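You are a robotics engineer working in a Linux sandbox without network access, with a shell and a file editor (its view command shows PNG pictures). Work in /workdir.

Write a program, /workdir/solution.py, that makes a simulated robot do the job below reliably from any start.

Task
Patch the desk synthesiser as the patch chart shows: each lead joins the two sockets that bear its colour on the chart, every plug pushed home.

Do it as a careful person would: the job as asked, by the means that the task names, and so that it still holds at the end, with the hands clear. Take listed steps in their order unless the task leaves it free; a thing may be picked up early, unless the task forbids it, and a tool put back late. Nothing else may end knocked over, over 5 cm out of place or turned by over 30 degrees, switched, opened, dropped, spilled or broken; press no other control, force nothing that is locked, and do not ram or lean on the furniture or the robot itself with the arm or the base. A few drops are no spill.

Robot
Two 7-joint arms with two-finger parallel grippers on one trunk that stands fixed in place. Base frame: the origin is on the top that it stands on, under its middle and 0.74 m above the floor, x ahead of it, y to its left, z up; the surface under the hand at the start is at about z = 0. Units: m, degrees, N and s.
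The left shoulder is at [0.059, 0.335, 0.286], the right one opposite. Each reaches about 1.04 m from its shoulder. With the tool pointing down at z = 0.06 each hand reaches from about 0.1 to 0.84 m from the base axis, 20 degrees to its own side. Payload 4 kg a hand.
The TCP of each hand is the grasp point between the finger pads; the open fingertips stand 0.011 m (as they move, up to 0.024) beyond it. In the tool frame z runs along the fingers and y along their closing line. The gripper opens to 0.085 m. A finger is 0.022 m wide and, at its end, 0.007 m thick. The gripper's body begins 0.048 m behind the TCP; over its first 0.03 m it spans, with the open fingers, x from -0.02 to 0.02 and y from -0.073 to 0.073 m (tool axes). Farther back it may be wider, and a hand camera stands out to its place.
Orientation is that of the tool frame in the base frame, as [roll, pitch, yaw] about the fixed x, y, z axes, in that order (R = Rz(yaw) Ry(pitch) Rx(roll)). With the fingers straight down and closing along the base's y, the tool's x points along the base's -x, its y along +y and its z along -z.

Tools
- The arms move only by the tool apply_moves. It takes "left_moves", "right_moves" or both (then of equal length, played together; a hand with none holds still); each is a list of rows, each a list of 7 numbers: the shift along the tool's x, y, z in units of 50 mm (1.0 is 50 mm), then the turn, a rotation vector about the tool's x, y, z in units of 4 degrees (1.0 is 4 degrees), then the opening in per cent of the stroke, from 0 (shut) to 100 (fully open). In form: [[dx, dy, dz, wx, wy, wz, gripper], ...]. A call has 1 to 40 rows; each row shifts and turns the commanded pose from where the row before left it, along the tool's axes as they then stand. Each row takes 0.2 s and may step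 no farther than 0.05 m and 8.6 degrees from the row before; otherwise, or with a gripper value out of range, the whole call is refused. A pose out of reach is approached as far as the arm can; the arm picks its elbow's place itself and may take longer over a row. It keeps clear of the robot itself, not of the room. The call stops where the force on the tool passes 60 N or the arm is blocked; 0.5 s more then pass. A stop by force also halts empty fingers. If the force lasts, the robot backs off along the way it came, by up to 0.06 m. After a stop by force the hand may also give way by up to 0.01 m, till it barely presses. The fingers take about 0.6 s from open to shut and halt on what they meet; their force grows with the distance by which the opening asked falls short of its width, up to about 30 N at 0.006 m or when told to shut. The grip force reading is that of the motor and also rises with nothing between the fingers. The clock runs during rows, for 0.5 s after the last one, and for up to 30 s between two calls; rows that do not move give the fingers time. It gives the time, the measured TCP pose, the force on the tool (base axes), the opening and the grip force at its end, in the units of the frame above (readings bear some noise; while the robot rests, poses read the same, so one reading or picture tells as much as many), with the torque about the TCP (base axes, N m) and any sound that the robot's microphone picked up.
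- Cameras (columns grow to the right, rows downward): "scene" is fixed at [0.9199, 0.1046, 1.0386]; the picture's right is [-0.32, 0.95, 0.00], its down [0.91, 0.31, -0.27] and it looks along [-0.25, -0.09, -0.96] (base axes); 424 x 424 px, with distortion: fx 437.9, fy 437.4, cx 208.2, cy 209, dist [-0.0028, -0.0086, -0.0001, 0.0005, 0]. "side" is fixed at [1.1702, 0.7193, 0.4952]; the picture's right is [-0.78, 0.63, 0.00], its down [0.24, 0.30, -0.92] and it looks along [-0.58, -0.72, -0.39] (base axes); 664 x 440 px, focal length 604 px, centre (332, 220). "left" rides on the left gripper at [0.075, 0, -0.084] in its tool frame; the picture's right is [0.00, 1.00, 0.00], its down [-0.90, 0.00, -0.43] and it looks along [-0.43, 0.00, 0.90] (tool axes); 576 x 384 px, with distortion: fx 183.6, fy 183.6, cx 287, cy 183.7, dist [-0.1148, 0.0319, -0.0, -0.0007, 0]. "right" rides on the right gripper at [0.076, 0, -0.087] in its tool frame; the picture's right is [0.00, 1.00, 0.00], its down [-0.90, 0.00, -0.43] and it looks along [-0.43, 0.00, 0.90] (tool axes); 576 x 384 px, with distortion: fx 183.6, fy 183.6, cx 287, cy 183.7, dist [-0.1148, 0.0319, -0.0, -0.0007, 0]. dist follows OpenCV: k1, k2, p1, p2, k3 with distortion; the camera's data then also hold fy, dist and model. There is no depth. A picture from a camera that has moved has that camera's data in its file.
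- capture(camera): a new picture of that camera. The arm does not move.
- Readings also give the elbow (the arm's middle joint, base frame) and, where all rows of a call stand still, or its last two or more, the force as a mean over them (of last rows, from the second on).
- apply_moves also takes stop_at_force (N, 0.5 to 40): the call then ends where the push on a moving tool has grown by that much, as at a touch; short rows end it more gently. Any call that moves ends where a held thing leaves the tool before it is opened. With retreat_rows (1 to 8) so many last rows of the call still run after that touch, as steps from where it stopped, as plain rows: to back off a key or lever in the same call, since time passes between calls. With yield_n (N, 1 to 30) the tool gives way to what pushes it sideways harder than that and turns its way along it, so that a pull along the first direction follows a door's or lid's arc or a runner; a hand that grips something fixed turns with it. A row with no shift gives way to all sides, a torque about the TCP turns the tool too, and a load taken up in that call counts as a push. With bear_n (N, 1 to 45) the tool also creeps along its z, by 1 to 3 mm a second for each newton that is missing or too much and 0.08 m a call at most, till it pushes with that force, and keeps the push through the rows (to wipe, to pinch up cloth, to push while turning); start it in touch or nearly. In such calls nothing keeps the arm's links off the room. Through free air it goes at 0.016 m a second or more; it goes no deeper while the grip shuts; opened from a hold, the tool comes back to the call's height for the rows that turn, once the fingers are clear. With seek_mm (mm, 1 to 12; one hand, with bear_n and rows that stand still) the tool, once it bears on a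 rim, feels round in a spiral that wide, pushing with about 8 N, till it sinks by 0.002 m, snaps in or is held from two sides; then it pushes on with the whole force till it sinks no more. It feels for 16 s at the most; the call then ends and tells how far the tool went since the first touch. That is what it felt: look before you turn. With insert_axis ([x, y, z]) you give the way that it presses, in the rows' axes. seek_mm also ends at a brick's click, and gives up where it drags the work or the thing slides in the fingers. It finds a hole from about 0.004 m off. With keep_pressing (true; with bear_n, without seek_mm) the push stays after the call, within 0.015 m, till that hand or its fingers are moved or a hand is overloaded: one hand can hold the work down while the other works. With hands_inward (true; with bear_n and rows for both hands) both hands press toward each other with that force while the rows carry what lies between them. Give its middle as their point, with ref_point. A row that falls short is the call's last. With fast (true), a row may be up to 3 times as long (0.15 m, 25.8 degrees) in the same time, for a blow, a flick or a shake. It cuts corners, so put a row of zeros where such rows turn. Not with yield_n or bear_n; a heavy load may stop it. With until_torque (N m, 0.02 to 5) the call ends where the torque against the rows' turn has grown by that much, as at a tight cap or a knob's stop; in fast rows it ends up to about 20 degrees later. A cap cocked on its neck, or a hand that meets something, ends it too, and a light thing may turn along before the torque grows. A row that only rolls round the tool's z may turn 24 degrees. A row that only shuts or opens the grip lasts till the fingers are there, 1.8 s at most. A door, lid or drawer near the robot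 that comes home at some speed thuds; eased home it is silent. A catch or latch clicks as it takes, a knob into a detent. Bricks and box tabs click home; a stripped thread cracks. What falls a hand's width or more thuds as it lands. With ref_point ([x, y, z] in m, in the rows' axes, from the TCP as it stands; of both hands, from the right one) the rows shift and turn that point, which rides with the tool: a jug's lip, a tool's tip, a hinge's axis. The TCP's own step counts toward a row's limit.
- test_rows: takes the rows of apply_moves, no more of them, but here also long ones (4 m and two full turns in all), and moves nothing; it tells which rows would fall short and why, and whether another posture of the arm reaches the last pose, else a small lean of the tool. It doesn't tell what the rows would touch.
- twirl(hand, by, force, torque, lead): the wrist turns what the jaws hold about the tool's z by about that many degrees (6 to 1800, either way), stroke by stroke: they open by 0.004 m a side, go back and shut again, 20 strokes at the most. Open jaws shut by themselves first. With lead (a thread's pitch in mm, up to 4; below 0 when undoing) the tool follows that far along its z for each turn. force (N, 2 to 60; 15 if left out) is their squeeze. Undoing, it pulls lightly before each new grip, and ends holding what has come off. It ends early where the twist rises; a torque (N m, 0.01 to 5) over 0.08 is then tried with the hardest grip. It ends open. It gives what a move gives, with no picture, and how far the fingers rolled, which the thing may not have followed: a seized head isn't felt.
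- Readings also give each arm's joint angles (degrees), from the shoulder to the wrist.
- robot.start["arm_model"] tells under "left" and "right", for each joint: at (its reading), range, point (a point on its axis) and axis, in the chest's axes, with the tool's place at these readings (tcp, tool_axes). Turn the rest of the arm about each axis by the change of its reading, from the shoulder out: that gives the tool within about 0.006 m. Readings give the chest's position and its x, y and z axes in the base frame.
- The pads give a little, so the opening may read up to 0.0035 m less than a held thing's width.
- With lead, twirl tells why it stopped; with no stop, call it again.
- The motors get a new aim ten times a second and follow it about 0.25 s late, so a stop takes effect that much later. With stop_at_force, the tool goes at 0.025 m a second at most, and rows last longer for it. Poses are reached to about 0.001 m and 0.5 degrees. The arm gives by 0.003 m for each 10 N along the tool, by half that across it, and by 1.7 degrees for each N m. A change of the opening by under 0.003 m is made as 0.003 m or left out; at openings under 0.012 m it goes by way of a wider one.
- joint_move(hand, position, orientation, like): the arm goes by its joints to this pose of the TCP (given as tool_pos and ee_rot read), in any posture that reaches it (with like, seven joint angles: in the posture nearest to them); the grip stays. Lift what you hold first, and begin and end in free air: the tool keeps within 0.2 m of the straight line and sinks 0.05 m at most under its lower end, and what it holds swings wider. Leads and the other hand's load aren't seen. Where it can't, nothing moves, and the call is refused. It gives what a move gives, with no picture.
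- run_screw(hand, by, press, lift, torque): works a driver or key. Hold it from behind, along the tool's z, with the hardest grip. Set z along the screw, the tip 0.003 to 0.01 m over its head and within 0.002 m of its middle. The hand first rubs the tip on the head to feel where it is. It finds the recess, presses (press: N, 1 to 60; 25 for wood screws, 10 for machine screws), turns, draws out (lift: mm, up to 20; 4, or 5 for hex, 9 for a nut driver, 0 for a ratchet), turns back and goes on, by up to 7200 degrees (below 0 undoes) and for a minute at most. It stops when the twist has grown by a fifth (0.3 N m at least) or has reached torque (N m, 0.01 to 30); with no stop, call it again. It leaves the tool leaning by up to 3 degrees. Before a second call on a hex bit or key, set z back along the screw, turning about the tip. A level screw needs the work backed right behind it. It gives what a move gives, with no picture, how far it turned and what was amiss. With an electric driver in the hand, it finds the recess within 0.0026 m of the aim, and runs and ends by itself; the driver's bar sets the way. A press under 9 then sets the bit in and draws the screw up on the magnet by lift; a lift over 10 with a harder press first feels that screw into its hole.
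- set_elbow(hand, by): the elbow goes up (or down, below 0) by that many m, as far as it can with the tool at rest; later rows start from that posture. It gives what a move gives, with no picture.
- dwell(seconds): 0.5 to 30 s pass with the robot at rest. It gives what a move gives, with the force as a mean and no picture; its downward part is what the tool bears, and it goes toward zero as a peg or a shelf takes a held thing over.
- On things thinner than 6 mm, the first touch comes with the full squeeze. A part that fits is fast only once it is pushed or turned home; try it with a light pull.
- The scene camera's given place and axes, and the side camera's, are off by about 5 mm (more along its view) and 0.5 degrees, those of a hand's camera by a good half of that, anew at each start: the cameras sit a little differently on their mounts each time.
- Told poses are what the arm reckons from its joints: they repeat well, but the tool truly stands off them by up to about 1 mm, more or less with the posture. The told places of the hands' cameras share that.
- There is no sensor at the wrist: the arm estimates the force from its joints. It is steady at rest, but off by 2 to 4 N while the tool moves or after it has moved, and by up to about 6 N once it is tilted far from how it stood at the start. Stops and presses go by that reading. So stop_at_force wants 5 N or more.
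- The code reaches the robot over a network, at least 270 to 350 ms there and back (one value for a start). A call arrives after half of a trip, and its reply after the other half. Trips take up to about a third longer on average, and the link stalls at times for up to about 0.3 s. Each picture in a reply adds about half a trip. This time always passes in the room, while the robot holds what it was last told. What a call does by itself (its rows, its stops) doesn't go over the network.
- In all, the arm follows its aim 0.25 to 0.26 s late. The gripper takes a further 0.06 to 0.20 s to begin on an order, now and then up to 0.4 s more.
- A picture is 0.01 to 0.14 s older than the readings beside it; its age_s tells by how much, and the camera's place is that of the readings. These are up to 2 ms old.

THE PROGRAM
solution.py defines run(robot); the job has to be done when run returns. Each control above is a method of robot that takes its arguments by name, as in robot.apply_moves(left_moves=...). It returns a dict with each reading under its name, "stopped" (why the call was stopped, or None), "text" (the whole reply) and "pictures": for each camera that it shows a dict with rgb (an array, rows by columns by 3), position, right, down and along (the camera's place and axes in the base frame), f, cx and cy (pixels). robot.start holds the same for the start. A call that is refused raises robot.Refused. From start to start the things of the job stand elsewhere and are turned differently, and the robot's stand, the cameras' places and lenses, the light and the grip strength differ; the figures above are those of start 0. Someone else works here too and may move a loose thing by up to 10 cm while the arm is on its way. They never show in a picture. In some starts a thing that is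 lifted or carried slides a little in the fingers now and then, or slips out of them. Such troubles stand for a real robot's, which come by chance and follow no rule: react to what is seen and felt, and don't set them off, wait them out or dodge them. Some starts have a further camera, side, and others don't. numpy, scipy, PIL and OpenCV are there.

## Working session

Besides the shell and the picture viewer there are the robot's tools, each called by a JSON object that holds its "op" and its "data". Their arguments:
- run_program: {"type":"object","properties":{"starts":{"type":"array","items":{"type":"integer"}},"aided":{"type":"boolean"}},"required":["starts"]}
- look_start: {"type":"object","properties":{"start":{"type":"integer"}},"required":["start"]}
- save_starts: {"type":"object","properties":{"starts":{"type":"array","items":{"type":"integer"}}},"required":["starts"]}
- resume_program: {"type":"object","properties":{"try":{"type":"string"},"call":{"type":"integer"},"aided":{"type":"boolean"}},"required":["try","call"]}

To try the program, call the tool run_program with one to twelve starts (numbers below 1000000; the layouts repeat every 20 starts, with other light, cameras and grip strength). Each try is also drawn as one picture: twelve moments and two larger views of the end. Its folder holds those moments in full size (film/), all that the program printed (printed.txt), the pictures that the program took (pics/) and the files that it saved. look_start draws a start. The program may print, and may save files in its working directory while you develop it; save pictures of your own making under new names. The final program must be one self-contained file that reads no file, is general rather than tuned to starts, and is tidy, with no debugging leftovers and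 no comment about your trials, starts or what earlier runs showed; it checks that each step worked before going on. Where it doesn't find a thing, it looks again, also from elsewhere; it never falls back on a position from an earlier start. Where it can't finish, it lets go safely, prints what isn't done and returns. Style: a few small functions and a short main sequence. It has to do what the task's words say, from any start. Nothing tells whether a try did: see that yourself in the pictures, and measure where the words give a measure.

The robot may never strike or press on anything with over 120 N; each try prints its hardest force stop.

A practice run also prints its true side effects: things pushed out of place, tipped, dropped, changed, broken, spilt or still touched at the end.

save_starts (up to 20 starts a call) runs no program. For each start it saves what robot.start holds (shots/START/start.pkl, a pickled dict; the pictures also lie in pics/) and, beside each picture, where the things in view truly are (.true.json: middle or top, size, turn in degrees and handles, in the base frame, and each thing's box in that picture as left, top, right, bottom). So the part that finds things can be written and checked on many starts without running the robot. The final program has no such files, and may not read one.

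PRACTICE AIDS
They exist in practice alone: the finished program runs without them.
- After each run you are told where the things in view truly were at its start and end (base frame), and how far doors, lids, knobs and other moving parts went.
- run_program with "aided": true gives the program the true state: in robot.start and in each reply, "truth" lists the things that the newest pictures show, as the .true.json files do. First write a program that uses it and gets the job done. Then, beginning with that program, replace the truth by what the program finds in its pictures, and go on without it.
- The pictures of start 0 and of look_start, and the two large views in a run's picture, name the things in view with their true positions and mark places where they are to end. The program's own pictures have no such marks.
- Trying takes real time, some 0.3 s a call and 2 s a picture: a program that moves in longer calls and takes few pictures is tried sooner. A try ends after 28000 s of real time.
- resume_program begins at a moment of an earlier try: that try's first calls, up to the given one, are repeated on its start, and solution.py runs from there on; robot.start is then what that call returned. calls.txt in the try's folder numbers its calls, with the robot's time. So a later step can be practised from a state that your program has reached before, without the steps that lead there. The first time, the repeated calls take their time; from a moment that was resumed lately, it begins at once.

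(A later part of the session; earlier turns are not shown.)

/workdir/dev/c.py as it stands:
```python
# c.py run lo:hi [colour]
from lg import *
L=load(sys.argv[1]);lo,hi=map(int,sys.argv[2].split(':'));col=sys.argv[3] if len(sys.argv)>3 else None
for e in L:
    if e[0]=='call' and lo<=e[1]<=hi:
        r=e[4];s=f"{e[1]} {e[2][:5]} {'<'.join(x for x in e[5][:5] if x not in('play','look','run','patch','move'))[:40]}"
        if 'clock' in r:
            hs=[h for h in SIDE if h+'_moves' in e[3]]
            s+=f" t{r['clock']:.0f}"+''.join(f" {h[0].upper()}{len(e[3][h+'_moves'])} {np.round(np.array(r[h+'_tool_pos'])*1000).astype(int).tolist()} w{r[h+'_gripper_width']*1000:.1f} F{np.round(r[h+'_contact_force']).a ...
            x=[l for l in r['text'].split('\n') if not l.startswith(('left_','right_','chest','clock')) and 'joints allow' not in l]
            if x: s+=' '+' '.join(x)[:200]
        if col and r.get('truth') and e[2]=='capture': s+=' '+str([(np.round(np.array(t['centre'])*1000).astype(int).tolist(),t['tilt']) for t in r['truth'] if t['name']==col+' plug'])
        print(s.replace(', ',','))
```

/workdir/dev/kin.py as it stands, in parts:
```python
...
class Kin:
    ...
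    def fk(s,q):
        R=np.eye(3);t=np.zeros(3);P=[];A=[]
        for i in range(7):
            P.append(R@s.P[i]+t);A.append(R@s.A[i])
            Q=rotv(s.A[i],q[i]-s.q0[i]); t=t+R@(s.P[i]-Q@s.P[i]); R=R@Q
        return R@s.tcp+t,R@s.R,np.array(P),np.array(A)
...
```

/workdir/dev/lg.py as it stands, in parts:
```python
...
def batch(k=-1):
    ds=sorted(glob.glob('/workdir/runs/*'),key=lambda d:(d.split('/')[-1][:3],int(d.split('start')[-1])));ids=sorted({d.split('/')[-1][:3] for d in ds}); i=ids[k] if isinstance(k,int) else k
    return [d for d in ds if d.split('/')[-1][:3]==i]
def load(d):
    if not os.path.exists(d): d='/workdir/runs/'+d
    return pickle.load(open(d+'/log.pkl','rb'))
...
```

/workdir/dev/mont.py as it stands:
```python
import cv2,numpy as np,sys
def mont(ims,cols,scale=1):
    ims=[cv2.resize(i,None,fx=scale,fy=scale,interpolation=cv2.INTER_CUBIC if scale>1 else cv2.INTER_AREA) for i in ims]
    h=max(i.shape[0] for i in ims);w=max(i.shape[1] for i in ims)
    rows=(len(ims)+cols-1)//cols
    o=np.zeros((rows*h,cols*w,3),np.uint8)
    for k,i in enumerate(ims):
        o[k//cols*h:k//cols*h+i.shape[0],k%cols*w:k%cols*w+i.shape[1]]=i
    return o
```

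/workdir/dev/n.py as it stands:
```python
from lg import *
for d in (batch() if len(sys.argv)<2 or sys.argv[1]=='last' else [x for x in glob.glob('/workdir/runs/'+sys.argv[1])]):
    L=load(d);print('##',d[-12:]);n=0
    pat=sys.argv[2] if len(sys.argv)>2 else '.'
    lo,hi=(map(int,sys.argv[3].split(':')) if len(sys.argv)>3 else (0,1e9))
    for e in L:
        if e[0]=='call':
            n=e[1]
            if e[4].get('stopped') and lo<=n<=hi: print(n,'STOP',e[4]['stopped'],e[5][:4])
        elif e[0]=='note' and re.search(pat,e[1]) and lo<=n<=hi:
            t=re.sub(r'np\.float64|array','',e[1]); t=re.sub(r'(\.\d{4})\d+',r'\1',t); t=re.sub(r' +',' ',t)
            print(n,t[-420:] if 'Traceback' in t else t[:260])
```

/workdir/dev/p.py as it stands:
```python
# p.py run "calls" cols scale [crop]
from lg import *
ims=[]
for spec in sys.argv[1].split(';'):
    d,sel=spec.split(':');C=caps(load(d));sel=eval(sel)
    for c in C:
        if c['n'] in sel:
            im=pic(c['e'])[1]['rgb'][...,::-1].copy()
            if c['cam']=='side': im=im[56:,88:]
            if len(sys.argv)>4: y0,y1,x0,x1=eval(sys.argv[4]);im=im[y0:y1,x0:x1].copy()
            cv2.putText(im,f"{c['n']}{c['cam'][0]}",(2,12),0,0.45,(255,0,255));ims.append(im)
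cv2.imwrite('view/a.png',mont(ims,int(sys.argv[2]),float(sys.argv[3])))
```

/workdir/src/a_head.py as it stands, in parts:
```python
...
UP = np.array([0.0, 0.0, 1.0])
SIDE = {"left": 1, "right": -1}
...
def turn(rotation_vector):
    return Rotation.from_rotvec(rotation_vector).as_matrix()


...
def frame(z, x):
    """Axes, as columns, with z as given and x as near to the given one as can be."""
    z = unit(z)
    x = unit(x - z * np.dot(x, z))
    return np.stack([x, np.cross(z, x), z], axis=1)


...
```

{"op": "run_program", "data": {"starts": [59,46,55,41,48,52]}}

```text
start 59: the program ran to its end; ended at 1828 s after 943 calls; force stops 0; side effects: desk synth was pushed out of place; picture: runs/028_start59/film.png
truly, at the start (base frame, m): red patch lead middle [0.387, -0.286, 0.002]; red plug middle [0.433, -0.208, 0.005], turned 172.0 degrees; red plug middle [0.391, -0.195, 0.005], turned 165.0 degrees; yellow patch lead middle [0.632, 0.232, 0.002]; yellow plug middle [0.651, 0.143, 0.005], turned -174.0 degrees; yellow plug middle [0.607, 0.144, 0.005], turned -178.0 degrees; blue patch lead middle [0.533, -0.286, 0.002]; blue plug middle [0.525, -0.195, 0.005], turned 14.0 degrees; blue plug middle [0.483, -0.21, 0.005], turned -157.0 degrees; green patch lead middle [0.434, 0.336, 0.002]; green plug middle [0.43, 0.245, 0.005], turned 166.0 degrees; green plug middle [0.388, 0.258, 0.005], turned -100.0 degrees; orange patch lead middle [0.654, -0.22, 0.002]; orange plug middle [0.641, -0.13, 0.005], turned -154.0 degrees; orange plug middle [0.6, -0.147, 0.005], turned -156.0 degrees; purple patch lead middle [0.587, 0.332, 0.002]
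truly, at the end (base frame, m): red patch lead middle [0.642, 0.244, 0.087]; red plug middle [0.599, 0.247, 0.063], turned -92.0 degrees; red plug middle [0.628, 0.201, 0.063], turned -154.0 degrees; yellow patch lead middle [0.482, -0.228, 0.007]; yellow plug middle [0.484, -0.275, 0.005], turned -119.0 degrees; yellow plug middle [0.437, -0.229, 0.005], turned 71.0 degrees; blue patch lead middle [0.515, 0.263, 0.143]; blue plug middle [0.564, 0.225, 0.063], turned 42.0 degrees; blue plug middle [0.47, 0.295, 0.063], turned -78.0 degrees; green patch lead middle [0.479, 0.36, 0.068]; green plug middle [0.452, 0.412, -0.048], turned 105.0 degrees; green plug middle [0.534, 0.272, 0.063], turned 26.0 degrees; orange patch lead middle [0.575, 0.328, 0.117]; orange plug middle [0.505, 0.317, 0.063], turned -25.0 degrees; orange plug middle [0.569, 0.293, 0.063], turned 51.0 degrees; purple patch lead middle [0.521, 0.396, 0.12]
patch: a cable holds the hand back
patch: the plug sits badly in the left hand
patch: the plug sits badly in the left hand
patch: a move was stopped: stopped in row 4 (left hand): the arm was blocked (arm near the other arm); the commanded pose is now the measured one
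patch: the plug sits badly in the right hand
patch: the plug slipped in the right hand
patch: no way for the hands is clear
patch: no way for the hands is clear
patch: no way for the hands is clear
review: no way for the hands is clear
                                      ^^^^^^^^^^^^^^^^^^^^^^^
KeyboardInterrupt

start 46: the program ran to its end; ended at 1111 s after 647 calls; force stops 0; side effects: patch yellow a is still touched; patch purple lead is still touched; picture: runs/028_start46/film.png
truly, at the start (base frame, m): red patch lead middle [0.425, -0.258, 0.002]; red plug middle [0.441, -0.169, 0.005], turned 6.0 degrees; red plug middle [0.398, -0.171, 0.005], turned -175.0 degrees; yellow patch lead middle [0.655, 0.319, 0.002]; yellow plug middle [0.672, 0.23, 0.005], turned -175.0 degrees; yellow plug middle [0.628, 0.232, 0.005], turned -180.0 degrees; blue patch lead middle [0.45, -0.267, 0.006]; blue plug middle [0.454, -0.179, 0.005], turned -12.0 degrees; blue plug middle [0.466, -0.181, 0.005], turned 2.0 degrees; green patch lead middle [0.438, 0.394, 0.002]; green plug middle [0.42, 0.304, 0.005], turned 157.0 degrees; green plug middle [0.38, 0.323, 0.005], turned -109.0 degrees; orange patch lead middle [0.541, -0.246, 0.002]; orange plug middle [0.601, -0.176, 0.005], turned -30.0 degrees; orange plug middle [0.561, -0.158, 0.005], turned 157.0 degrees; purple patch lead middle [0.512, 0.364, 0.002]
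truly, at the end (base frame, m): red patch lead middle [0.589, -0.282, 0.131]; red plug middle [0.544, -0.265, 0.063], turned -77.0 degrees; red plug middle [0.556, -0.318, 0.063], turned 30.0 degrees; yellow patch lead middle [0.561, -0.062, 0.127]; yellow plug middle [0.507, -0.108, 0.161], turned -77.0 degrees; yellow plug middle [0.542, -0.004, 0.018], turned 71.0 degrees; blue patch lead middle [0.388, -0.417, 0.006]; blue plug middle [0.474, -0.395, 0.005], turned -67.0 degrees; green patch lead middle [0.444, -0.218, 0.108]; green plug middle [0.427, -0.123, 0.063], turned -140.0 degrees; green plug middle [0.491, -0.22, 0.063], turned 27.0 degrees; orange patch lead middle [0.51, -0.18, 0.148]; orange plug middle [0.531, -0.211, 0.063], turned 41.0 degrees; orange plug middle [0.479, -0.167, 0.063], turned -138.0 degrees; purple patch lead middle [0.497, -0.146, 0.147]; purple plug middle [0.466, -0.113, 0.063], turned -157.0 degrees
patch: no way for the hands is clear
patch: the plug was not gripped
patch: the plug was not gripped
patch: the plug was not gripped
patch: a hand did not get where it was sent
patch: a hand did not get where it was sent
patch: a hand did not get where it was sent
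set_aside: a hand did not get where it was sent
set_aside: a move was stopped: stopped in row 4 (left hand): the arm was blocked; the commanded pose is now the measured one
patch: the plug slipped in the left hand
patch: the plug no longer stands in its socket
patch: no way for the hands is clear
patch: no way for the hands is clear
patch: no way for the hands is clear
patch: no way for the hands is clear
                                      ^^^^^^^^^^^^^^^^^^^^^^^
KeyboardInterrupt

start 55: the program ran to its end; ended at 990 s after 517 calls; force stops 0; side effects: patch blue a is still touched; picture: runs/028_start55/film.png
truly, at the start (base frame, m): red patch lead middle [0.124, -0.19, 0.002]; red plug middle [0.215, -0.185, 0.005], turned 115.0 degrees; red plug middle [0.202, -0.142, 0.005], turned 108.0 degrees; yellow patch lead middle [0.753, 0.055, 0.002]; yellow plug middle [0.689, -0.011, 0.005], turned 130.0 degrees; yellow plug middle [0.666, 0.027, 0.005], turned 126.0 degrees; blue patch lead middle [0.217, -0.269, 0.002]; blue plug middle [0.296, -0.224, 0.005], turned -51.0 degrees; blue plug middle [0.265, -0.192, 0.005], turned 137.0 degrees; green patch lead middle [0.569, 0.256, 0.002]; green plug middle [0.55, 0.167, 0.005], turned 156.0 degrees; green plug middle [0.51, 0.186, 0.005], turned -110.0 degrees; orange patch lead middle [0.252, -0.365, 0.002]; orange plug middle [0.327, -0.314, 0.005], turned 142.0 degrees; orange plug middle [0.295, -0.285, 0.005], turned 140.0 degrees; purple patch lead middle [0.678, 0.173, 0.002]
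truly, at the end (base frame, m): red patch lead middle [0.619, 0.088, 0.01]; red plug middle [0.548, 0.106, 0.005], turned 110.0 degrees; red plug middle [0.581, 0.126, 0.006], turned -73.0 degrees; yellow patch lead middle [0.753, 0.055, 0.002]; yellow plug middle [0.689, -0.011, 0.005], turned 130.0 degrees; yellow plug middle [0.666, 0.027, 0.005], turned 126.0 degrees; blue patch lead middle [0.404, -0.064, 0.357]; blue plug middle [0.384, -0.085, 0.444], turned -18.0 degrees; blue plug middle [0.43, -0.063, 0.22], turned -113.0 degrees; green patch lead middle [0.478, -0.036, 0.144]; green plug middle [0.507, 0.02, 0.063], turned 123.0 degrees; green plug middle [0.454, -0.084, 0.063], turned -28.0 degrees; orange patch lead middle [0.252, -0.365, 0.002]; orange plug middle [0.327, -0.314, 0.005], turned 142.0 degrees; orange plug middle [0.295, -0.285, 0.005], turned 140.0 degrees; purple patch lead middle [0.559, -0.05, 0.137]
patch: a hand did not get where it was sent
patch: no way for the hands is clear
patch: no way for the hands is clear
patch: the dangling plug was missed
patch: the plug sits badly in the right hand
patch: a hand did not get where it was sent
set_aside: a hand did not get where it was sent
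set_aside: a hand did not get where it was sent
patch: a hand did not get where it was sent
patch: a hand did not get where it was sent
patch: a hand did not get where it was sent
patch: a hand did not get where it was sent
patch: a hand did not get where it was sent
patch: the dangling plug was missed
patch: a hand did not get where it was sent
patch: the dangling plug can't be seen
patch: no way for the hands is clear
patch: the dangling plug was missed
                                      ^^^^^^^^^^^^^^^^^^^^^^^
KeyboardInterrupt

start 41: the program ran to its end; ended at 2156 s after 1219 calls; force stops 0; side effects: patch purple a on the floor; patch purple b on the floor; picture: runs/028_start41/film.png
truly, at the start (base frame, m): red patch lead middle [0.467, -0.232, 0.003]; red plug middle [0.479, -0.141, 0.005], turned 5.0 degrees; red plug middle [0.434, -0.148, 0.005], turned 6.0 degrees; yellow patch lead middle [0.679, 0.367, 0.002]; yellow plug middle [0.661, 0.278, 0.005], turned 163.0 degrees; yellow plug middle [0.621, 0.296, 0.005], turned 158.0 degrees; blue patch lead middle [0.516, -0.268, 0.004]; blue plug middle [0.563, -0.186, 0.005], turned 163.0 degrees; blue plug middle [0.521, -0.18, 0.005], turned 161.0 degrees; green patch lead middle [0.428, 0.355, 0.002]; green plug middle [0.466, 0.272, 0.005], turned -167.0 degrees; green plug middle [0.423, 0.264, 0.005], turned -73.0 degrees; orange patch lead middle [0.7, -0.226, 0.002]; orange plug middle [0.695, -0.135, 0.005], turned -159.0 degrees; orange plug middle [0.653, -0.148, 0.005], turned -161.0 degrees; purple patch lead middle [0.546, 0.353, 0.002]
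truly, at the end (base frame, m): red patch lead middle [0.644, -0.002, 0.148]; red plug middle [0.641, -0.04, 0.063], turned 51.0 degrees; red plug middle [0.64, 0.015, 0.063], turned 164.0 degrees; yellow patch lead middle [0.604, 0.026, 0.136]; yellow plug middle [0.556, 0.068, 0.063], turned -19.0 degrees; yellow plug middle [0.6, -0.041, 0.063], turned 19.0 degrees; blue patch lead middle [0.602, 0.075, 0.137]; blue plug middle [0.598, 0.014, 0.063], turned -142.0 degrees; blue plug middle [0.555, 0.123, 0.063], turned 72.0 degrees; green patch lead middle [0.591, 0.127, 0.142]; green plug middle [0.553, 0.178, 0.063], turned -169.0 degrees; green plug middle [0.597, 0.069, 0.063], turned 27.0 degrees; orange patch lead middle [0.66, 0.114, 0.102]; orange plug middle [0.596, 0.124, 0.063], turned -100.0 degrees; orange plug middle [0.638, 0.07, 0.063], turned 17.0 degrees; band t-shirt middle [0.626, -0.55, 0.035], its own corners (two of the hem, then the upper outer ends) [[0.545, -0.545, 0.002], [0.621, -0.527, 0.001], [0.642, -0.648, 0.001], [0.565, -0.477, 0.003]], the middle of its top edge [0.718, -0.602, 0.002], 17% lying open
patch: the plug sits badly in the left hand
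patch: the plug slipped in the left hand
patch: the plug sits badly in the left hand
patch: the plug slipped in the right hand
patch: no way for the hands is clear
patch: the plug sits badly in the left hand
patch: the plug slipped in the left hand
patch: the plug slipped in the left hand
patch: the lead can't be found
patch: the lead can't be found
patch: the lead can't be found
patch: the lead can't be found
patch: the lead can't be found
patch: the lead can't be found
Not done: purple.

start 48: the program ran to its end; ended at 1162 s after 663 calls; force stops 0; side effects: none; picture: runs/028_start48/film.png
truly, at the start (base frame, m): red patch lead middle [0.462, -0.229, 0.002]; red plug middle [0.463, -0.139, 0.005], turned -158.0 degrees; red plug middle [0.425, -0.146, 0.005], turned -167.0 degrees; yellow patch lead middle [0.7, 0.386, 0.002]; yellow plug middle [0.676, 0.298, 0.005], turned 159.0 degrees; yellow plug middle [0.637, 0.319, 0.005], turned 155.0 degrees; blue patch lead middle [0.536, -0.272, 0.005]; blue plug middle [0.557, -0.189, 0.006], turned -166.0 degrees; blue plug middle [0.529, -0.185, 0.005], turned -171.0 degrees; green patch lead middle [0.47, 0.356, 0.002]; green plug middle [0.493, 0.268, 0.005], turned -177.0 degrees; green plug middle [0.449, 0.268, 0.005], turned -83.0 degrees; orange patch lead middle [0.687, -0.25, 0.002]; orange plug middle [0.704, -0.161, 0.005], turned -173.0 degrees; orange plug middle [0.66, -0.163, 0.005], turned -175.0 degrees; purple patch lead middle [0.608, 0.376, 0.002]
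truly, at the end (base frame, m): red patch lead middle [0.61, -0.006, 0.148]; red plug middle [0.604, -0.045, 0.063], turned 37.0 degrees; red plug middle [0.604, 0.01, 0.063], turned 167.0 degrees; yellow patch lead middle [0.57, 0.004, 0.112]; yellow plug middle [0.563, -0.045, 0.063], turned -49.0 degrees; yellow plug middle [0.522, 0.065, 0.063], turned 17.0 degrees; blue patch lead middle [0.546, 0.073, 0.144]; blue plug middle [0.522, 0.12, 0.063], turned 26.0 degrees; blue plug middle [0.563, 0.01, 0.063], turned -133.0 degrees; green patch lead middle [0.542, 0.116, 0.144]; green plug middle [0.522, 0.175, 0.063], turned -174.0 degrees; green plug middle [0.563, 0.065, 0.063], turned 28.0 degrees; orange patch lead middle [0.62, 0.108, 0.131]; orange plug middle [0.563, 0.12, 0.063], turned -60.0 degrees; orange plug middle [0.604, 0.065, 0.063], turned 21.0 degrees; purple patch lead middle [0.623, 0.168, 0.118]
patch: it found no way there; nothing moved
All leads are patched.

start 52: the program ran to its end; ended at 1264 s after 683 calls; force stops 0; side effects: none; picture: runs/028_start52/film.png
truly, at the start (base frame, m): red patch lead middle [0.435, -0.295, 0.002]; red plug middle [0.44, -0.204, 0.005], turned -161.0 degrees; red plug middle [0.397, -0.213, 0.005], turned -168.0 degrees; yellow patch lead middle [0.626, 0.305, 0.004]; yellow plug middle [0.647, 0.212, 0.005], turned 3.0 degrees; yellow plug middle [0.611, 0.222, 0.005], turned 7.0 degrees; blue patch lead middle [0.522, -0.275, 0.002]; blue plug middle [0.562, -0.193, 0.005], turned -17.0 degrees; blue plug middle [0.519, -0.184, 0.005], turned 172.0 degrees; green patch lead middle [0.473, 0.305, 0.002]; green plug middle [0.486, 0.215, 0.005], turned 177.0 degrees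; green plug middle [0.442, 0.219, 0.005], turned -89.0 degrees; orange patch lead middle [0.641, -0.289, 0.002]; orange plug middle [0.7, -0.219, 0.005], turned 158.0 degrees; orange plug middle [0.66, -0.2, 0.005], turned 156.0 degrees; purple patch lead middle [0.576, 0.305, 0.004]
truly, at the end (base frame, m): red patch lead middle [0.593, -0.064, 0.149]; red plug middle [0.592, -0.102, 0.063], turned 35.0 degrees; red plug middle [0.593, -0.046, 0.063], turned -128.0 degrees; yellow patch lead middle [0.531, -0.051, 0.145]; yellow plug middle [0.512, 0.01, 0.063], turned 155.0 degrees; yellow plug middle [0.552, -0.101, 0.063], turned 1.0 degrees; blue patch lead middle [0.531, 0.015, 0.144]; blue plug middle [0.552, -0.046, 0.063], turned 22.0 degrees; blue plug middle [0.513, 0.065, 0.063], turned -150.0 degrees; green patch lead middle [0.533, 0.06, 0.144]; green plug middle [0.514, 0.12, 0.063], turned -177.0 degrees; green plug middle [0.553, 0.009, 0.063], turned 17.0 degrees; orange patch lead middle [0.58, 0.047, 0.147]; orange plug middle [0.594, 0.008, 0.063], turned 41.0 degrees; orange plug middle [0.554, 0.064, 0.063], turned -164.0 degrees; purple patch lead middle [0.576, 0.082, 0.149]
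patch: the plug slipped in the left hand
patch: the plug slipped in the left hand
All leads are patched.
```

```bash
cd /workdir; python3 dev/n.py 028_start59 'TROUBLE|=====|follow|real' | cut -c1-170; python3 dev/n.py 028_start46 'TROUBLE|=====|follow|real'| cut -c1-170
```

```text
## /028_start59
48 ===== purple 81.1
140 STOP stopped in row 12 (right hand): the force on the tool changed by as much as was asked; the commanded pose now lies on the row's line, as far along as the tool go
140 TROUBLE snag right [-1.9, 0.6, 1.0] [0.4951, 0.0489, 0.1819]
142 STOP stopped in row 9 (right hand): the force on the tool changed by as much as was asked; the commanded pose now lies on the row's line, as far along as the tool got
142 TROUBLE snag right [-0.7, -0.3, -0.5] [0.4508, 0.0625, 0.2021]
144 STOP stopped in row 6 (right hand): the force on the tool changed by as much as was asked; the commanded pose now lies on the row's line, as far along as the tool got
144 TROUBLE snag right [-1.2, 1.0, -1.7] [0.4349, 0.0556, 0.2026]
146 STOP stopped in row 20 (right hand): the force on the tool changed by as much as was asked; the commanded pose now lies on the row's line, as far along as the tool go
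146 TROUBLE snag right [-0.8, -1.5, -0.1] [0.4068, 0.0796, 0.2439]
147 TROUBLE patch a cable holds the hand back 253.3
150 ===== red 255.6
265 ===== orange 457.3
360 ===== green 625.1
451 ===== blue 789.4
498 TROUBLE patch the plug sits badly in the left hand 880.2
532 TROUBLE patch the plug sits badly in the left hand 935.8
638 ===== yellow 1122.1
687 STOP stopped in row 4 (left hand): the arm was blocked (arm near the other arm); the commanded pose is now the measured one ['play', 'move', 'come_over', 'take_aim']
687 TROUBLE patch a move was stopped: stopped in row 4 (left hand): the arm was blocked (arm near the other arm); the commanded pose is now the measured one 1225.7
697 TROUBLE patch the plug sits badly in the right hand 1239.0
752 STOP stopped (right hand): the held thing left the tool; the commanded pose is now the measured one ['unwind', 'park', 'come_over', 'take_aim']
752 TROUBLE patch the plug slipped in the right hand 1337.1
765 follow 0 0 [0.09, -0.0159, 0.0, 0.5061]
816 TROUBLE patch no way for the hands is clear 1485.3
826 TROUBLE patch no way for the hands is clear 1512.0
836 TROUBLE patch no way for the hands is clear 1538.7
854 follow 0 2 [0.0773, -0.0235, -0.0, 0.4005]
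860 follow 0 1 [0.1016, -0.0922, 0.0, 0.5135]
866 follow 0 2 [0.0695, 0.078, -0.0, 0.5719]
872 follow 0 1 [0.088, 0.0536, 0.0, -0.0146]
878 follow 0 1 [-0.0056, 0.0621, -0.0, -0.4028]
884 follow 0 2 [0.0927, 0.0718, -0.0, 0.5938]
884 TROUBLE press again blue right
889 follow 0 1 [0.0709, 0.0179, 0.0, 0.0011]
896 TROUBLE press again blue left
903 follow 0 1 [0.093, 0.0271, -0.0, 0.4513]
910 TROUBLE press again green right
917 follow 0 2 [0.0899, 0.0615, -0.0, 0.0493]
924 STOP stopped in row 11 (right hand): the force on the tool changed by as much as was asked; the commanded pose now lies on the row's line, as far along as the tool go
924 TROUBLE snag right [-2.4, 0.1, 1.9] [0.4501, 0.0042, 0.1771]
926 TROUBLE press again green left
933 follow 0 1 [0.0955, 0.0732, 0.0, 0.629]
940 TROUBLE press again orange right
943 ig, 2, review, desk)
 ~~~~~~~^^^^^^^^^^^^^^^^^^^^^^
 File "solution.py", line 1404, in persist
 note("TROUBLE", step.__name__, trouble, rig.last["clock"]) # DEV
 ~~~~^^^^^^^^^^^^^^^^^^^^^^^^^^^^^^^^^^^^^^^^^^^^^^^^^^^^^^
 File "solution.py", line 1470, in note
 if a[0]=='TROUBLE' and sum(e[0]=='note' and e[1].startswith('TROUBLE ') for e in _LOG)>16: raise KeyboardInterrupt
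 ^^^^^^^^^^^^^^^^^^^^^^^
KeyboardInterrupt

943 real 2413 cpu 84
## /028_start46
48 ===== purple 79.0
140 ===== red 230.2
234 ===== orange 399.5
301 TROUBLE patch no way for the hands is clear 482.0
339 STOP stopped in row 20 (left hand): the force on the tool changed by as much as was asked; the commanded pose now lies on the row's line, as far along as the tool got
339 TROUBLE snag left [0.2, -0.5, -4.9] [0.4767, 0.1106, 0.2372]
372 ===== green 606.4
470 ===== blue 777.8
485 TROUBLE patch the plug was not gripped 806.7
505 TROUBLE patch the plug was not gripped 845.4
526 TROUBLE patch the plug was not gripped 888.0
541 TROUBLE patch a hand did not get where it was sent 923.4
545 STOP stopped in row 5 (left hand): the force on the tool changed by as much as was asked; the commanded pose now lies on the row's line, as far along as the tool got 
545 TROUBLE snag left [-2.4, -15.3, 3.0] [0.4565, -0.172, 0.1451]
547 STOP stopped in row 3 (left hand): the force on the tool changed by as much as was asked; the commanded pose now lies on the row's line, as far along as the tool got 
547 TROUBLE snag left [-1.3, -7.9, 1.5] [0.4496, -0.2309, 0.135]
548 TROUBLE patch a hand did not get where it was sent 936.0
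551 TROUBLE patch a hand did not get where it was sent 939.6
554 TROUBLE set_aside a hand did not get where it was sent 943.3
557 STOP stopped in row 4 (left hand): the arm was blocked; the commanded pose is now the measured one ['play', 'move', 'let_go', 'back_off']
557 TROUBLE set_aside a move was stopped: stopped in row 4 (left hand): the arm was blocked; the commanded pose is now the measured one 947.3
557 ===== yellow 947.3
573 STOP stopped in row 6 (left hand): the held thing left the tool; the commanded pose is now the measured one ['play', 'move', 'pinch', 'pick_up']
573 TROUBLE patch the plug slipped in the left hand 975.4
616 follow 0 2 [-0.0233, -0.0611, 0.0, 0.2574]
620 follow 0 3 [0.0832, -0.0557, 0.0, -0.0698]
623 follow 0 1 [-0.0978, -0.0599, -0.0, 0.384]
636 TROUBLE patch the plug no longer stands in its socket 1088.0
641 TROUBLE patch no way for the hands is clear 1099.5
643 TROUBLE patch no way for the hands is clear 1103.1
645 TROUBLE patch no way for the hands is clear 1106.9
647 desk, colour)
 ~~~~~~~^^^^^^^^^^^^^^^^^^^^^^^^^^^^^
 File "solution.py", line 1404, in persist
 note("TROUBLE", step.__name__, trouble, rig.last["clock"]) # DEV
 ~~~~^^^^^^^^^^^^^^^^^^^^^^^^^^^^^^^^^^^^^^^^^^^^^^^^^^^^^^
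 File "solution.py", line 1470, in note
 if a[0]=='TROUBLE' and sum(e[0]=='note' and e[1].startswith('TROUBLE ') for e in _LOG)>16: raise KeyboardInterrupt
 ^^^^^^^^^^^^^^^^^^^^^^^
KeyboardInterrupt

647 real 1550 cpu 54
```

```bash
cd /workdir; python3 dev/c.py 028_start59 676:756 none q | grep -v 'test_\|nudge\|captu' | sed 's/the commanded pose.*//' | cut -c1-250; python3 dev/n.py 028_start59 'formation|hold' 676:756 | cut -c1-120
```

```text
679 apply take_up<inspect t1212 L6 [484,31,257] w9.6 F[0,1,-4] q[-3,21,-57,114,66,33,108] R6 [422,-99,235] w9.6 F[2,2,2] q[94,92,143,132,97,-96,37]
683 apply take_up<inspect t1219 L5 [381,21,209] w9.6 F[0,0,-3] q[11,50,-89,125,90,90,53] R5 [438,-92,232] w9.6 F[-1,1,1] q[92,85,136,127,97,-96,43]
687 apply come_over<take_aim<plug_in t1226 L13 [381,18,206] w9.6 F[1,0,-3] q[14,50,-87,123,88,91,51] R13 [442,-94,227] w9.6 F[0,0,3] q[102,64,116,126,103,-66,43] stops so far: 1 stopped in row 4 (left hand): the arm was blocked (arm near the other ar
689 apply take_up<side_by_side t1229 L8 [444,21,270] w9.6 F[1,1,-3] q[-8,57,-106,105,79,87,107] R8 [443,-110,270] w9.6 F[0,-1,2] q[94,46,113,117,115,-74,64] stops so far: 1
691 apply take_up<inspect t1235 L15 [486,43,232] w9.6 F[-1,1,-1] q[-19,67,-107,118,95,77,113] R15 [426,-83,208] w9.6 F[2,1,3] q[92,106,147,123,98,-101,11] stops so far: 1
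695 apply take_up<inspect t1239 L4 [485,42,257] w9.6 F[0,1,-4] q[-19,65,-109,116,92,77,115] R4 [426,-84,233] w9.6 F[-1,1,1] q[94,101,146,122,102,-98,12] stops so far: 1
699 apply take_up<side_by_side<let_dangle t1245 L15 [455,44,270] w9.6 F[1,1,-2] q[-12,57,-107,107,78,86,110] R15 [455,-86,270] w9.6 F[-2,0,0] q[85,64,123,114,104,-96,67] stops so far: 1
701 apply take_up<side_by_side<let_dangle t1250 L16 [493,335,269] w9.6 F[0,0,-2] q[-58,69,-124,126,86,87,114] R16 [493,205,269] w9.6 F[-1,-2,1] q[90,72,110,85,79,-86,48] stops so far: 1
702 apply let_dangle<hand_over<take_both t1253 L10 [373,294,389] w9.6 F[1,2,-2] q[-55,42,-121,94,41,103,138] R10 [443,271,191] w9.6 F[0,2,2] q[98,82,107,89,72,-78,42] stops so far: 1
703 apply grip<let_dangle<hand_over<take_both t1254 R1 [443,271,191] w42.2 F[0,2,2] q[98,82,107,89,72,-78,42] stops so far: 1
704 apply let_dangle<hand_over<take_both t1258 R4 [406,225,229] w42.2 F[0,0,-1] q[103,47,73,99,100,-41,51] stops so far: 1
705 dwell wait<let_dangle<hand_over<take_both t1262 stops so far: 1
706 apply find_dangling<hand_over<take_both t1263 R5 [503,169,250] w42.2 F[-1,2,0] q[87,46,72,89,108,-54,52] stops so far: 1
708 apply find_dangling<hand_over<take_both t1266 R5 [398,217,240] w42.2 F[2,2,2] q[103,48,78,94,110,-50,41] stops so far: 1
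711 apply take_dangling<hand_over<take_both t1269 R5 [412,234,164] w42.2 F[1,1,2] q[99,54,65,111,56,-42,86] stops so far: 1
714 apply take_dangling<hand_over<take_both t1273 R5 [431,259,165] w42.2 F[2,1,2] q[96,54,63,103,66,-36,78] stops so far: 1
715 apply grip<close_on_plug<take_dangling<hand_ov t1275 R1 [431,259,165] w9.6 F[2,1,1] q[96,54,63,103,66,-36,78] stops so far: 1
717 apply take_up<side_by_side<hand_over t1278 L10 [494,335,271] w9.6 F[-1,1,-2] q[-67,57,-115,126,82,68,117] R10 [494,205,270] w9.6 F[1,1,-1] q[89,46,72,85,110,-51,46] stops so far: 1
719 apply take_up<side_by_side t1283 L17 [445,21,269] w9.6 F[0,3,-3] q[-11,46,-95,105,70,72,112] R17 [443,-109,270] w9.6 F[2,2,0] q[100,28,99,116,131,-53,50] stops so far: 1
721 apply take_up<inspect t1288 L11 [509,32,232] w9.6 F[-1,1,-2] q[-13,48,-86,113,90,62,96] R11 [448,-98,209] w9.6 F[-1,2,1] q[111,42,89,132,107,-16,28] stops so far: 1
725 apply take_up<inspect t1292 L6 [381,22,210] w9.6 F[0,1,-3] q[13,39,-78,126,87,76,54] R6 [438,-92,232] w9.6 F[2,1,-1] q[113,40,98,127,121,-31,23] stops so far: 1
729 apply come_over<take_aim<plug_in t1300 L13 [387,-23,161] w9.6 F[0,3,-2] q[39,54,-58,96,74,96,32] R13 [484,-139,182] w9.6 F[-2,2,1] q[80,37,79,116,126,-46,35] stops so far: 1
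731 apply take_aim<plug_in t1302 L7 [427,2,109] w9.6 F[0,2,-2] q[34,58,-55,100,81,91,29] stops so far: 1
732 dwell wait<take_aim<plug_in<persist t1304 stops so far: 1
734 apply take_aim<plug_in t1306 L4 [427,1,99] w9.6 F[-1,1,-1] q[34,59,-55,100,82,90,29] stops so far: 1
739 apply grip<slide_in<plug_in t1313 L1 [426,1,86] w18.2 F[0,2,-1] q[35,60,-54,100,82,89,28] stops so far: 1
740 apply slide_in<plug_in t1315 L4 [433,4,92] w18.2 F[-1,0,-1] q[33,59,-54,100,82,88,30] stops so far: 1
741 apply grip<close_on_plug<slide_in<plug_in t1317 L1 [433,4,91] w9.6 F[-1,0,-2] q[33,59,-54,100,82,88,30] stops so far: 1
748 apply grip<let_go<plug_in t1326 L1 [432,4,85] w25.3 F[1,1,-2] q[33,60,-54,100,83,88,29] stops so far: 1
749 apply let_go<plug_in t1328 L4 [414,-8,113] w25.3 F[0,1,-2] q[36,57,-56,99,79,90,30] stops so far: 1
750 apply lift<lift_clear<let_go<plug_in t1332 L20 [413,-7,203] w25.3 F[0,2,-4] q[33,49,-61,95,73,96,39] left hand out of reach,approached as far as the arm can: row 14 (row 14: the arm would meet the other arm; short by 0.005 m and 0.0 degrees) stop
751 apply travel<park<come_over t1334 L4 [413,-7,202] w25.3 F[0,2,-4] q[33,49,-61,95,73,96,39] left hand out of reach,approached as far as the arm can: row 1 (row 1: the arm would meet the other arm; short by 0.01 m and 0.0 degrees) stops so far: 1
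752 joint unwind<park<come_over<take_aim<plug_in t1337 heard: pop stops so far: 1 stopped (right hand): the held thing left the tool; 
753 apply grip<back_off<persist t1338 L1 [485,323,236] w25.3 F[0,3,0] q[-14,33,-40,86,32,85,81] stops so far: 1
754 apply grip<back_off<persist t1340 R1 [484,-140,180] w25.9 F[-1,0,1] q[81,38,79,116,126,-45,34] stops so far: 1
755 apply grip<let_go<back_off<persist t1341 R1 [484,-140,180] w25.9 F[-1,0,1] q[81,38,79,116,126,-45,34] stops so far: 1
756 apply let_go<back_off<persist t1342 R4 [473,-142,213] w25.9 F[-1,1,0] q[86,35,86,115,132,-49,30] stops so far: 1
## /028_start59
677 hold right 0.8 [15, 1] [-13.6, 43.7, 44.0] [-14.1, 43.5, 40.5]
677 formation 0.26 46 320
681 hold right 0.8 [13, 6] [-13.6, 43.7, 44.0] [-10.7, 42.4, 45.8]
681 formation 0.23 27 320
685 hold left 0.0 [13, 7] [-18.8, 42.3, 40.0] [-18.3, 42.7, 40.3]
685 formation 0.49 324 440
687 STOP stopped in row 4 (left hand): the arm was blocked (arm near the other arm); the commanded pose is now the measu
687 formation 0.32 5 20
689 formation 0.27 52 320
693 hold right 1.0 [19, 4] [-10.7, 42.4, 45.8] [-9.2, 43.0, 46.4]
693 formation 0.27 52 320
697 hold right 1.0 [16, 3] [-10.7, 42.4, 45.8] [-9.4, 43.2, 47.2]
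697 formation 0.3 5 20
699 formation 0.9 11 20
709 formation 0.2 0 6
712 formation 0.2 0 1
715 formation 0.9 11 20
717 formation 0.32 5 20
719 formation 0.36 126 320
723 hold right 0.8 [16, 6] [-13.6, 43.7, 44.0] [-10.7, 43.0, 47.3]
723 formation 0.23 27 320
727 hold left -0.5 [15, 7] [-18.3, 42.7, 40.3] [-18.1, 42.6, 41.4]
727 formation 0.92 349 432
752 STOP stopped (right hand): the held thing left the tool; the commanded pose is now the measured one ['unwind', 'park
```

```bash
cd /workdir; cat > dev/y5.py <<'E'
from lg import *
from kin import *
D=[]
for d in batch('028')+batch('025'):
    L=load(d);st=L[0][1];last=st;K={h:Kin(st,h) for h in SIDE}
    for e in L:
        if e[0]!='call' or 'clock' not in e[4]: continue
        r=e[4]
        if e[2]=='apply_moves' and not r['stopped'] and 'out of reach' not in r['text'] and 'nudge' not in e[5]:
            for h in SIDE:
                if h+'_moves' in e[3]:
                    D.append(dict(d=d[-11:],n=e[1],h=h,K=K[h],q0=np.radians(last[h+'_joint angles']),q1=np.radians(r[h+'_joint angles']),rows=np.array(e[3][h+'_moves']),dt=r['clock']-last['clock'],both=len(e[3])>1,st=[x for x in e[5] if x not in('play','move','_p','travel','take_up','visit')][0]))
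        last=r
pickle.dump(D,open('dev/moves.pkl','wb'));print(len(D))
E
python3 dev/y5.py; cat > dev/y6.py <<'E'
from lg import *
from kin import *
D=pickle.load(open('dev/moves.pkl','rb'))
def swivel(K,q,h):
    p,R,P,A=K.fk(q);sh,el,wr=P[1],P[3],P[5];top,_,line=frame(wr-sh,UP).T
    return np.degrees(np.arctan2(SIDE[h]*(el-sh)@np.cross(top,line),(el-sh)@top))
def sim(m,W=np.ones(7),null=None,sub=2):
    K=m['K'];q=m['q0'].copy();p,R,_,_=K.fk(q)
    for row in m['rows']:
        p1=p+R@row[:3]*0.05;rv=np.radians(row[3:6]*4)
        for s in range(1,sub+1):
            pt,Rt=p+(p1-p)*s/sub,R@turn(rv*s/sub)
            for it in range(2):
                p0,R0,P,A=K.fk(q);E=Rt@R0.T
                e=np.r_[pt-p0,0.3*0.5*np.array([E[2,1]-E[1,2],E[0,2]-E[2,0],E[1,0]-E[0,1]])]
                J=np.vstack([np.cross(A,p0-P).T,0.3*A.T]);JW=J*W
                Pi=JW.T@np.linalg.inv(JW@J.T+1e-5*np.eye(6));d=Pi@e
                if null is not None and it==0: d+=(np.eye(7)-Pi@J)@null(q,m)
                q+=d
        p,R=p1,R@turn(rv)
    return q
if __name__=='__main__':
    rng=np.random.default_rng(0);big=[m for m in D if len(m['rows'])>=4];S=[big[i] for i in rng.choice(len(big),500,replace=False)]
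    out=[]
    for m in S:
        q=sim(m);out.append((swivel(m['K'],m['q0'],m['h']),swivel(m['K'],q,m['h']),swivel(m['K'],m['q1'],m['h']),len(m['rows'])))
    out=np.array(out);err=out[:,2]-out[:,1];print('err pct',np.percentile(err,[1,5,25,50,75,95,99]).round(1),'change pct',np.percentile(out[:,2]-out[:,0],[1,5,25,50,75,95,99]).round(1))
    for k in np.argsort(-np.abs(err))[:26:1]:
        m=S[k];print(m['d'],m['n'],m['h'][0],m['st'],out[k].round().astype(int).tolist(),np.degrees(m['q0']).round().astype(int).tolist(),np.degrees(m['q1']).round().astype(int).tolist())
E
python3 dev/y6.py | sed 's/, /,/g'
```

```text
3248
err pct [-3.7 -0.9 -0.2 -0.   0.2  2.9 16.7] change pct [-27.1 -13.8  -3.3  -0.1   2.6  17.7  37.5]
028_start52 166 l take_dangling [24,30,-19,5] [31,34,-41,92,53,35,132] [76,39,31,105,57,-18,105]
025_start38 411 l side_by_side [11,10,57,15] [-20,11,-40,76,10,91,146] [-78,44,-96,117,51,38,172]
028_start59 683 l inspect [21,19,58,5] [-3,21,-57,114,66,33,108] [11,50,-89,125,90,90,53]
028_start55 212 l let_dangle [1,4,41,32] [-23,20,-1,80,0,80,116] [-43,30,-94,108,38,43,166]
028_start55 271 r side_by_side [22,21,53,15] [114,-17,89,119,22,37,174] [175,-47,101,96,81,58,115]
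025_start38 87 l side_by_side [31,59,77,9] [-83,20,-111,95,20,87,169] [-86,55,-115,127,61,52,158]
028_start55 245 l let_dangle [13,26,42,32] [-40,22,-27,79,10,81,107] [-23,33,-80,97,44,46,162]
028_start46 596 l carry [36,37,48,11] [-25,30,-64,71,26,94,117] [-74,29,-116,96,29,92,157]
025_start26 202 r inspect [47,36,27,4] [-29,38,-86,112,75,46,119] [-5,27,-60,125,93,40,76]
028_start55 259 r side_by_side [18,29,38,7] [129,-16,102,123,33,19,161] [101,-28,65,126,39,45,154]
028_start55 271 l side_by_side [19,21,30,15] [23,26,-39,93,38,48,133] [-43,27,-70,112,42,25,161]
025_start35 89 r side_by_side [23,-5,4,14] [18,35,-38,86,52,38,131] [-69,4,-99,127,10,16,173]
028_start59 492 l inspect [-13,-59,-53,13] [68,15,48,123,115,-22,72] [127,44,92,132,134,-18,-7]
028_start59 206 r inspect [19,11,5,10] [-36,17,-67,119,38,21,153] [39,17,-14,129,87,36,54]
028_start48 456 l side_by_side [-19,31,37,10] [72,40,31,112,35,-31,128] [9,40,-57,88,55,38,147]
028_start55 103 r inspect [19,14,9,12] [-21,18,-59,115,45,23,142] [42,22,-20,121,76,49,54]
028_start59 25 l park [14,16,21,5] [25,33,-24,117,97,22,74] [4,24,-51,105,56,38,118]
028_start41 384 r side_by_side [24,11,16,9] [-25,19,-64,80,20,87,142] [-53,14,-70,121,44,22,140]
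028_start59 141 r lift_clear [2,29,34,8] [44,26,-4,115,89,12,79] [23,47,-45,74,34,72,142]
028_start55 511 l take_dangling [41,31,27,25] [-18,30,-90,107,54,48,138] [58,47,-37,130,111,95,-28]
028_start41 635 r side_by_side [22,9,13,9] [-22,18,-59,79,19,87,144] [-50,12,-65,121,36,19,148]
025_start26 26 l park [13,15,20,5] [18,32,-23,120,108,17,70] [-4,21,-51,108,50,32,130]
028_start48 267 r side_by_side [24,15,19,10] [-46,16,-82,87,18,85,163] [-52,16,-70,120,48,23,138]
028_start48 544 l carry [14,2,6,7] [-20,20,-31,73,10,90,141] [-60,4,-65,87,4,85,176]
028_start46 25 l park [12,17,20,5] [18,32,-22,119,106,15,72] [-4,22,-52,107,50,32,131]
028_start41 267 r side_by_side [5,16,19,11] [-25,6,-35,122,10,16,173] [-5,27,-39,98,33,26,160]
```

```bash
cd /workdir; python3 dev/n.py 028_start46 'best|pinch|TROUBLE' 470:560 | cut -c1-170; python3 dev/c.py 028_start46 478:548 none q | grep -v 'test_\|nudge\|captu\|dwell\|grip<back' | sed 's/the commanded pose.*//' | cut -c1-220 | tail -32; python3 dev/p.py "028_start46:range(470,545)" 4 0.6
```

```text
## /028_start46
477 best 6.9785 2
480 pinch blue right [0.4642, -0.1817, 0.005] [-0.0697, 0.9976, 0.0002] [18] 40 0.0
485 TROUBLE patch the plug was not gripped 806.7
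497 best 8.0312 2
500 pinch blue right [0.4653, -0.1833, 0.005] [0.138, 0.9904, -0.0001] [20] 40 0.0003
505 TROUBLE patch the plug was not gripped 845.4
518 best 8.9106 2
521 pinch blue right [0.4663, -0.1837, 0.005] [0.1663, 0.9861, -0.0001] [22] 40 0.0005
526 TROUBLE patch the plug was not gripped 888.0
538 best 8.9385 2
541 TROUBLE patch a hand did not get where it was sent 923.4
545 STOP stopped in row 5 (left hand): the force on the tool changed by as much as was asked; the commanded pose now lies on the row's line, as far along as the tool got 
545 TROUBLE snag left [-2.4, -15.3, 3.0] [0.4565, -0.172, 0.1451]
547 STOP stopped in row 3 (left hand): the force on the tool changed by as much as was asked; the commanded pose now lies on the row's line, as far along as the tool got 
547 TROUBLE snag left [-1.3, -7.9, 1.5] [0.4496, -0.2309, 0.135]
548 TROUBLE patch a hand did not get where it was sent 936.0
551 TROUBLE patch a hand did not get where it was sent 939.6
554 TROUBLE set_aside a hand did not get where it was sent 943.3
557 STOP stopped in row 4 (left hand): the arm was blocked; the commanded pose is now the measured one ['play', 'move', 'let_go', 'back_off']
557 TROUBLE set_aside a move was stopped: stopped in row 4 (left hand): the arm was blocked; the commanded pose is now the measured one 947.3
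504 apply grip<close_on_plug<pinch<pick_up t843 R1 [465,-201,32] w0.0 F[4,-1,25] q[-54,76,-61,116,28,21,77]
505 apply grip<close_on_plug<pinch<pick_up t845 R1 [465,-201,33] w26.0 F[4,3,2] q[-54,76,-61,116,28,21,77]
508 apply grip<let_go<back_off<persist t849 R1 [466,-201,33] w26.0 F[4,3,2] q[-54,76,-61,116,28,21,77]
509 apply let_go<back_off<persist t850 R4 [460,-227,46] w26.0 F[3,2,0] q[-58,75,-63,116,27,25,78]
510 apply lift<lift_clear<let_go<back_off<persist t859 R20 [460,-227,250] w26.0 F[2,1,1] q[-66,56,-85,110,12,46,70]
511 apply travel<park<pick_up t861 R4 [461,-227,270] w26.0 F[2,2,2] q[-67,55,-87,108,10,48,69]
512 apply travel<park<pick_up t864 R12 [479,-501,319] w26.0 F[3,0,2] q[-62,38,-76,78,37,91,84]
513 joint unwind<settle_arm<park<pick_up<take_both t868
516 apply travel<visit<look_down t872 R10 [444,-258,150] w26.0 F[0,0,-1] q[-10,26,-28,110,15,48,62]
517 apply travel<visit<look_down t874 R4 [445,-258,120] w26.0 F[2,-1,0] q[-8,29,-26,112,18,44,60]
519 apply travel<pinch<pick_up t877 R11 [463,-203,101] w26.0 F[2,2,1] q[-54,61,-59,119,-3,22,96]
520 apply travel<pinch<pick_up t879 R4 [463,-202,58] w26.0 F[2,3,1] q[-52,67,-55,119,0,18,99]
522 apply pinch<pick_up<take_both t881 R4 [463,-201,33] w26.0 F[1,2,4] q[-51,70,-54,118,2,16,100]
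523 apply pinch<pick_up<take_both t883 R4 [462,-200,32] w26.7 F[-1,2,25] q[-51,71,-53,118,2,17,100]
525 apply grip<close_on_plug<pinch<pick_up t886 R1 [463,-202,32] w0.0 F[-1,-2,25] q[-52,71,-53,118,2,16,100]
526 apply grip<close_on_plug<pinch<pick_up t888 R1 [463,-202,33] w26.0 F[2,1,0] q[-52,70,-54,118,2,16,100]
529 apply grip<let_go<back_off<persist t891 R1 [463,-202,33] w26.0 F[2,1,0] q[-52,70,-54,118,2,16,100]
530 apply let_go<back_off<persist t893 R4 [459,-228,45] w26.0 F[2,2,1] q[-55,68,-54,118,2,21,100]
531 apply lift<lift_clear<let_go<back_off<persist t902 R20 [459,-228,251] w26.0 F[2,2,2] q[-65,45,-73,111,-10,45,89]
532 apply travel<park<pick_up t904 R4 [459,-228,270] w26.0 F[2,2,2] q[-66,43,-74,109,-11,48,88]
533 apply travel<park<pick_up t907 R12 [479,-501,319] w26.0 F[1,-1,2] q[-57,30,-58,79,25,85,94]
536 apply travel<visit<look_down t911 R10 [459,-266,150] w26.0 F[2,-2,0] q[-25,33,-50,107,31,54,49]
537 apply travel<visit<look_down t913 R4 [458,-266,120] w26.0 F[1,-1,1] q[-23,36,-46,109,34,50,46]
539 apply travel<park<pinch t915 R5 [458,-266,270] w26.0 F[2,-1,0] q[-31,24,-57,94,22,73,57]
540 apply travel<park<pinch t918 R8 [481,-500,319] w26.0 F[0,1,1] q[-56,30,-57,78,25,85,94]
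541 apply travel<pinch<pick_up t923 L24 [458,-172,98] w26.5 F[-2,20,2] q[41,60,-29,53,26,74,54]
543 apply grip<let_go<back_off<persist t926 L1 [458,-172,98] w26.5 F[-1,20,1] q[41,60,-29,53,26,74,54]
544 apply let_go<back_off<persist t927 L4 [458,-171,128] w26.0 F[-2,20,-6] q[42,58,-29,50,26,78,55]
545 apply lift<lift_clear<let_go<back_off<persist t929 L20 [456,-172,145] w25.2 F[-4,4,-2] q[42,58,-29,48,25,81,55] stopped in row 5 (left hand): the force on the tool changed by as much as was asked; 
546 apply lift_clear<let_go<back_off t932 L7 [450,-234,133] w25.2 F[1,13,-4] q[49,66,-28,31,25,87,56]
547 apply lift<lift_clear<let_go<back_off<persist t934 L20 [450,-231,135] w25.2 F[0,5,-2] q[46,69,-47,30,44,91,50] stopped in row 3 (left hand): the force on the tool changed by as much as was asked; 
548 apply lift_clear<let_go<back_off t936 L7 [449,-270,129] w25.6 F[2,20,-4] q[57,78,-44,2,45,101,59] left hand out of reach,approached as far as the arm can: row 5 (row 5: joint 4 at its end (1 is at the shoulder); shor
```

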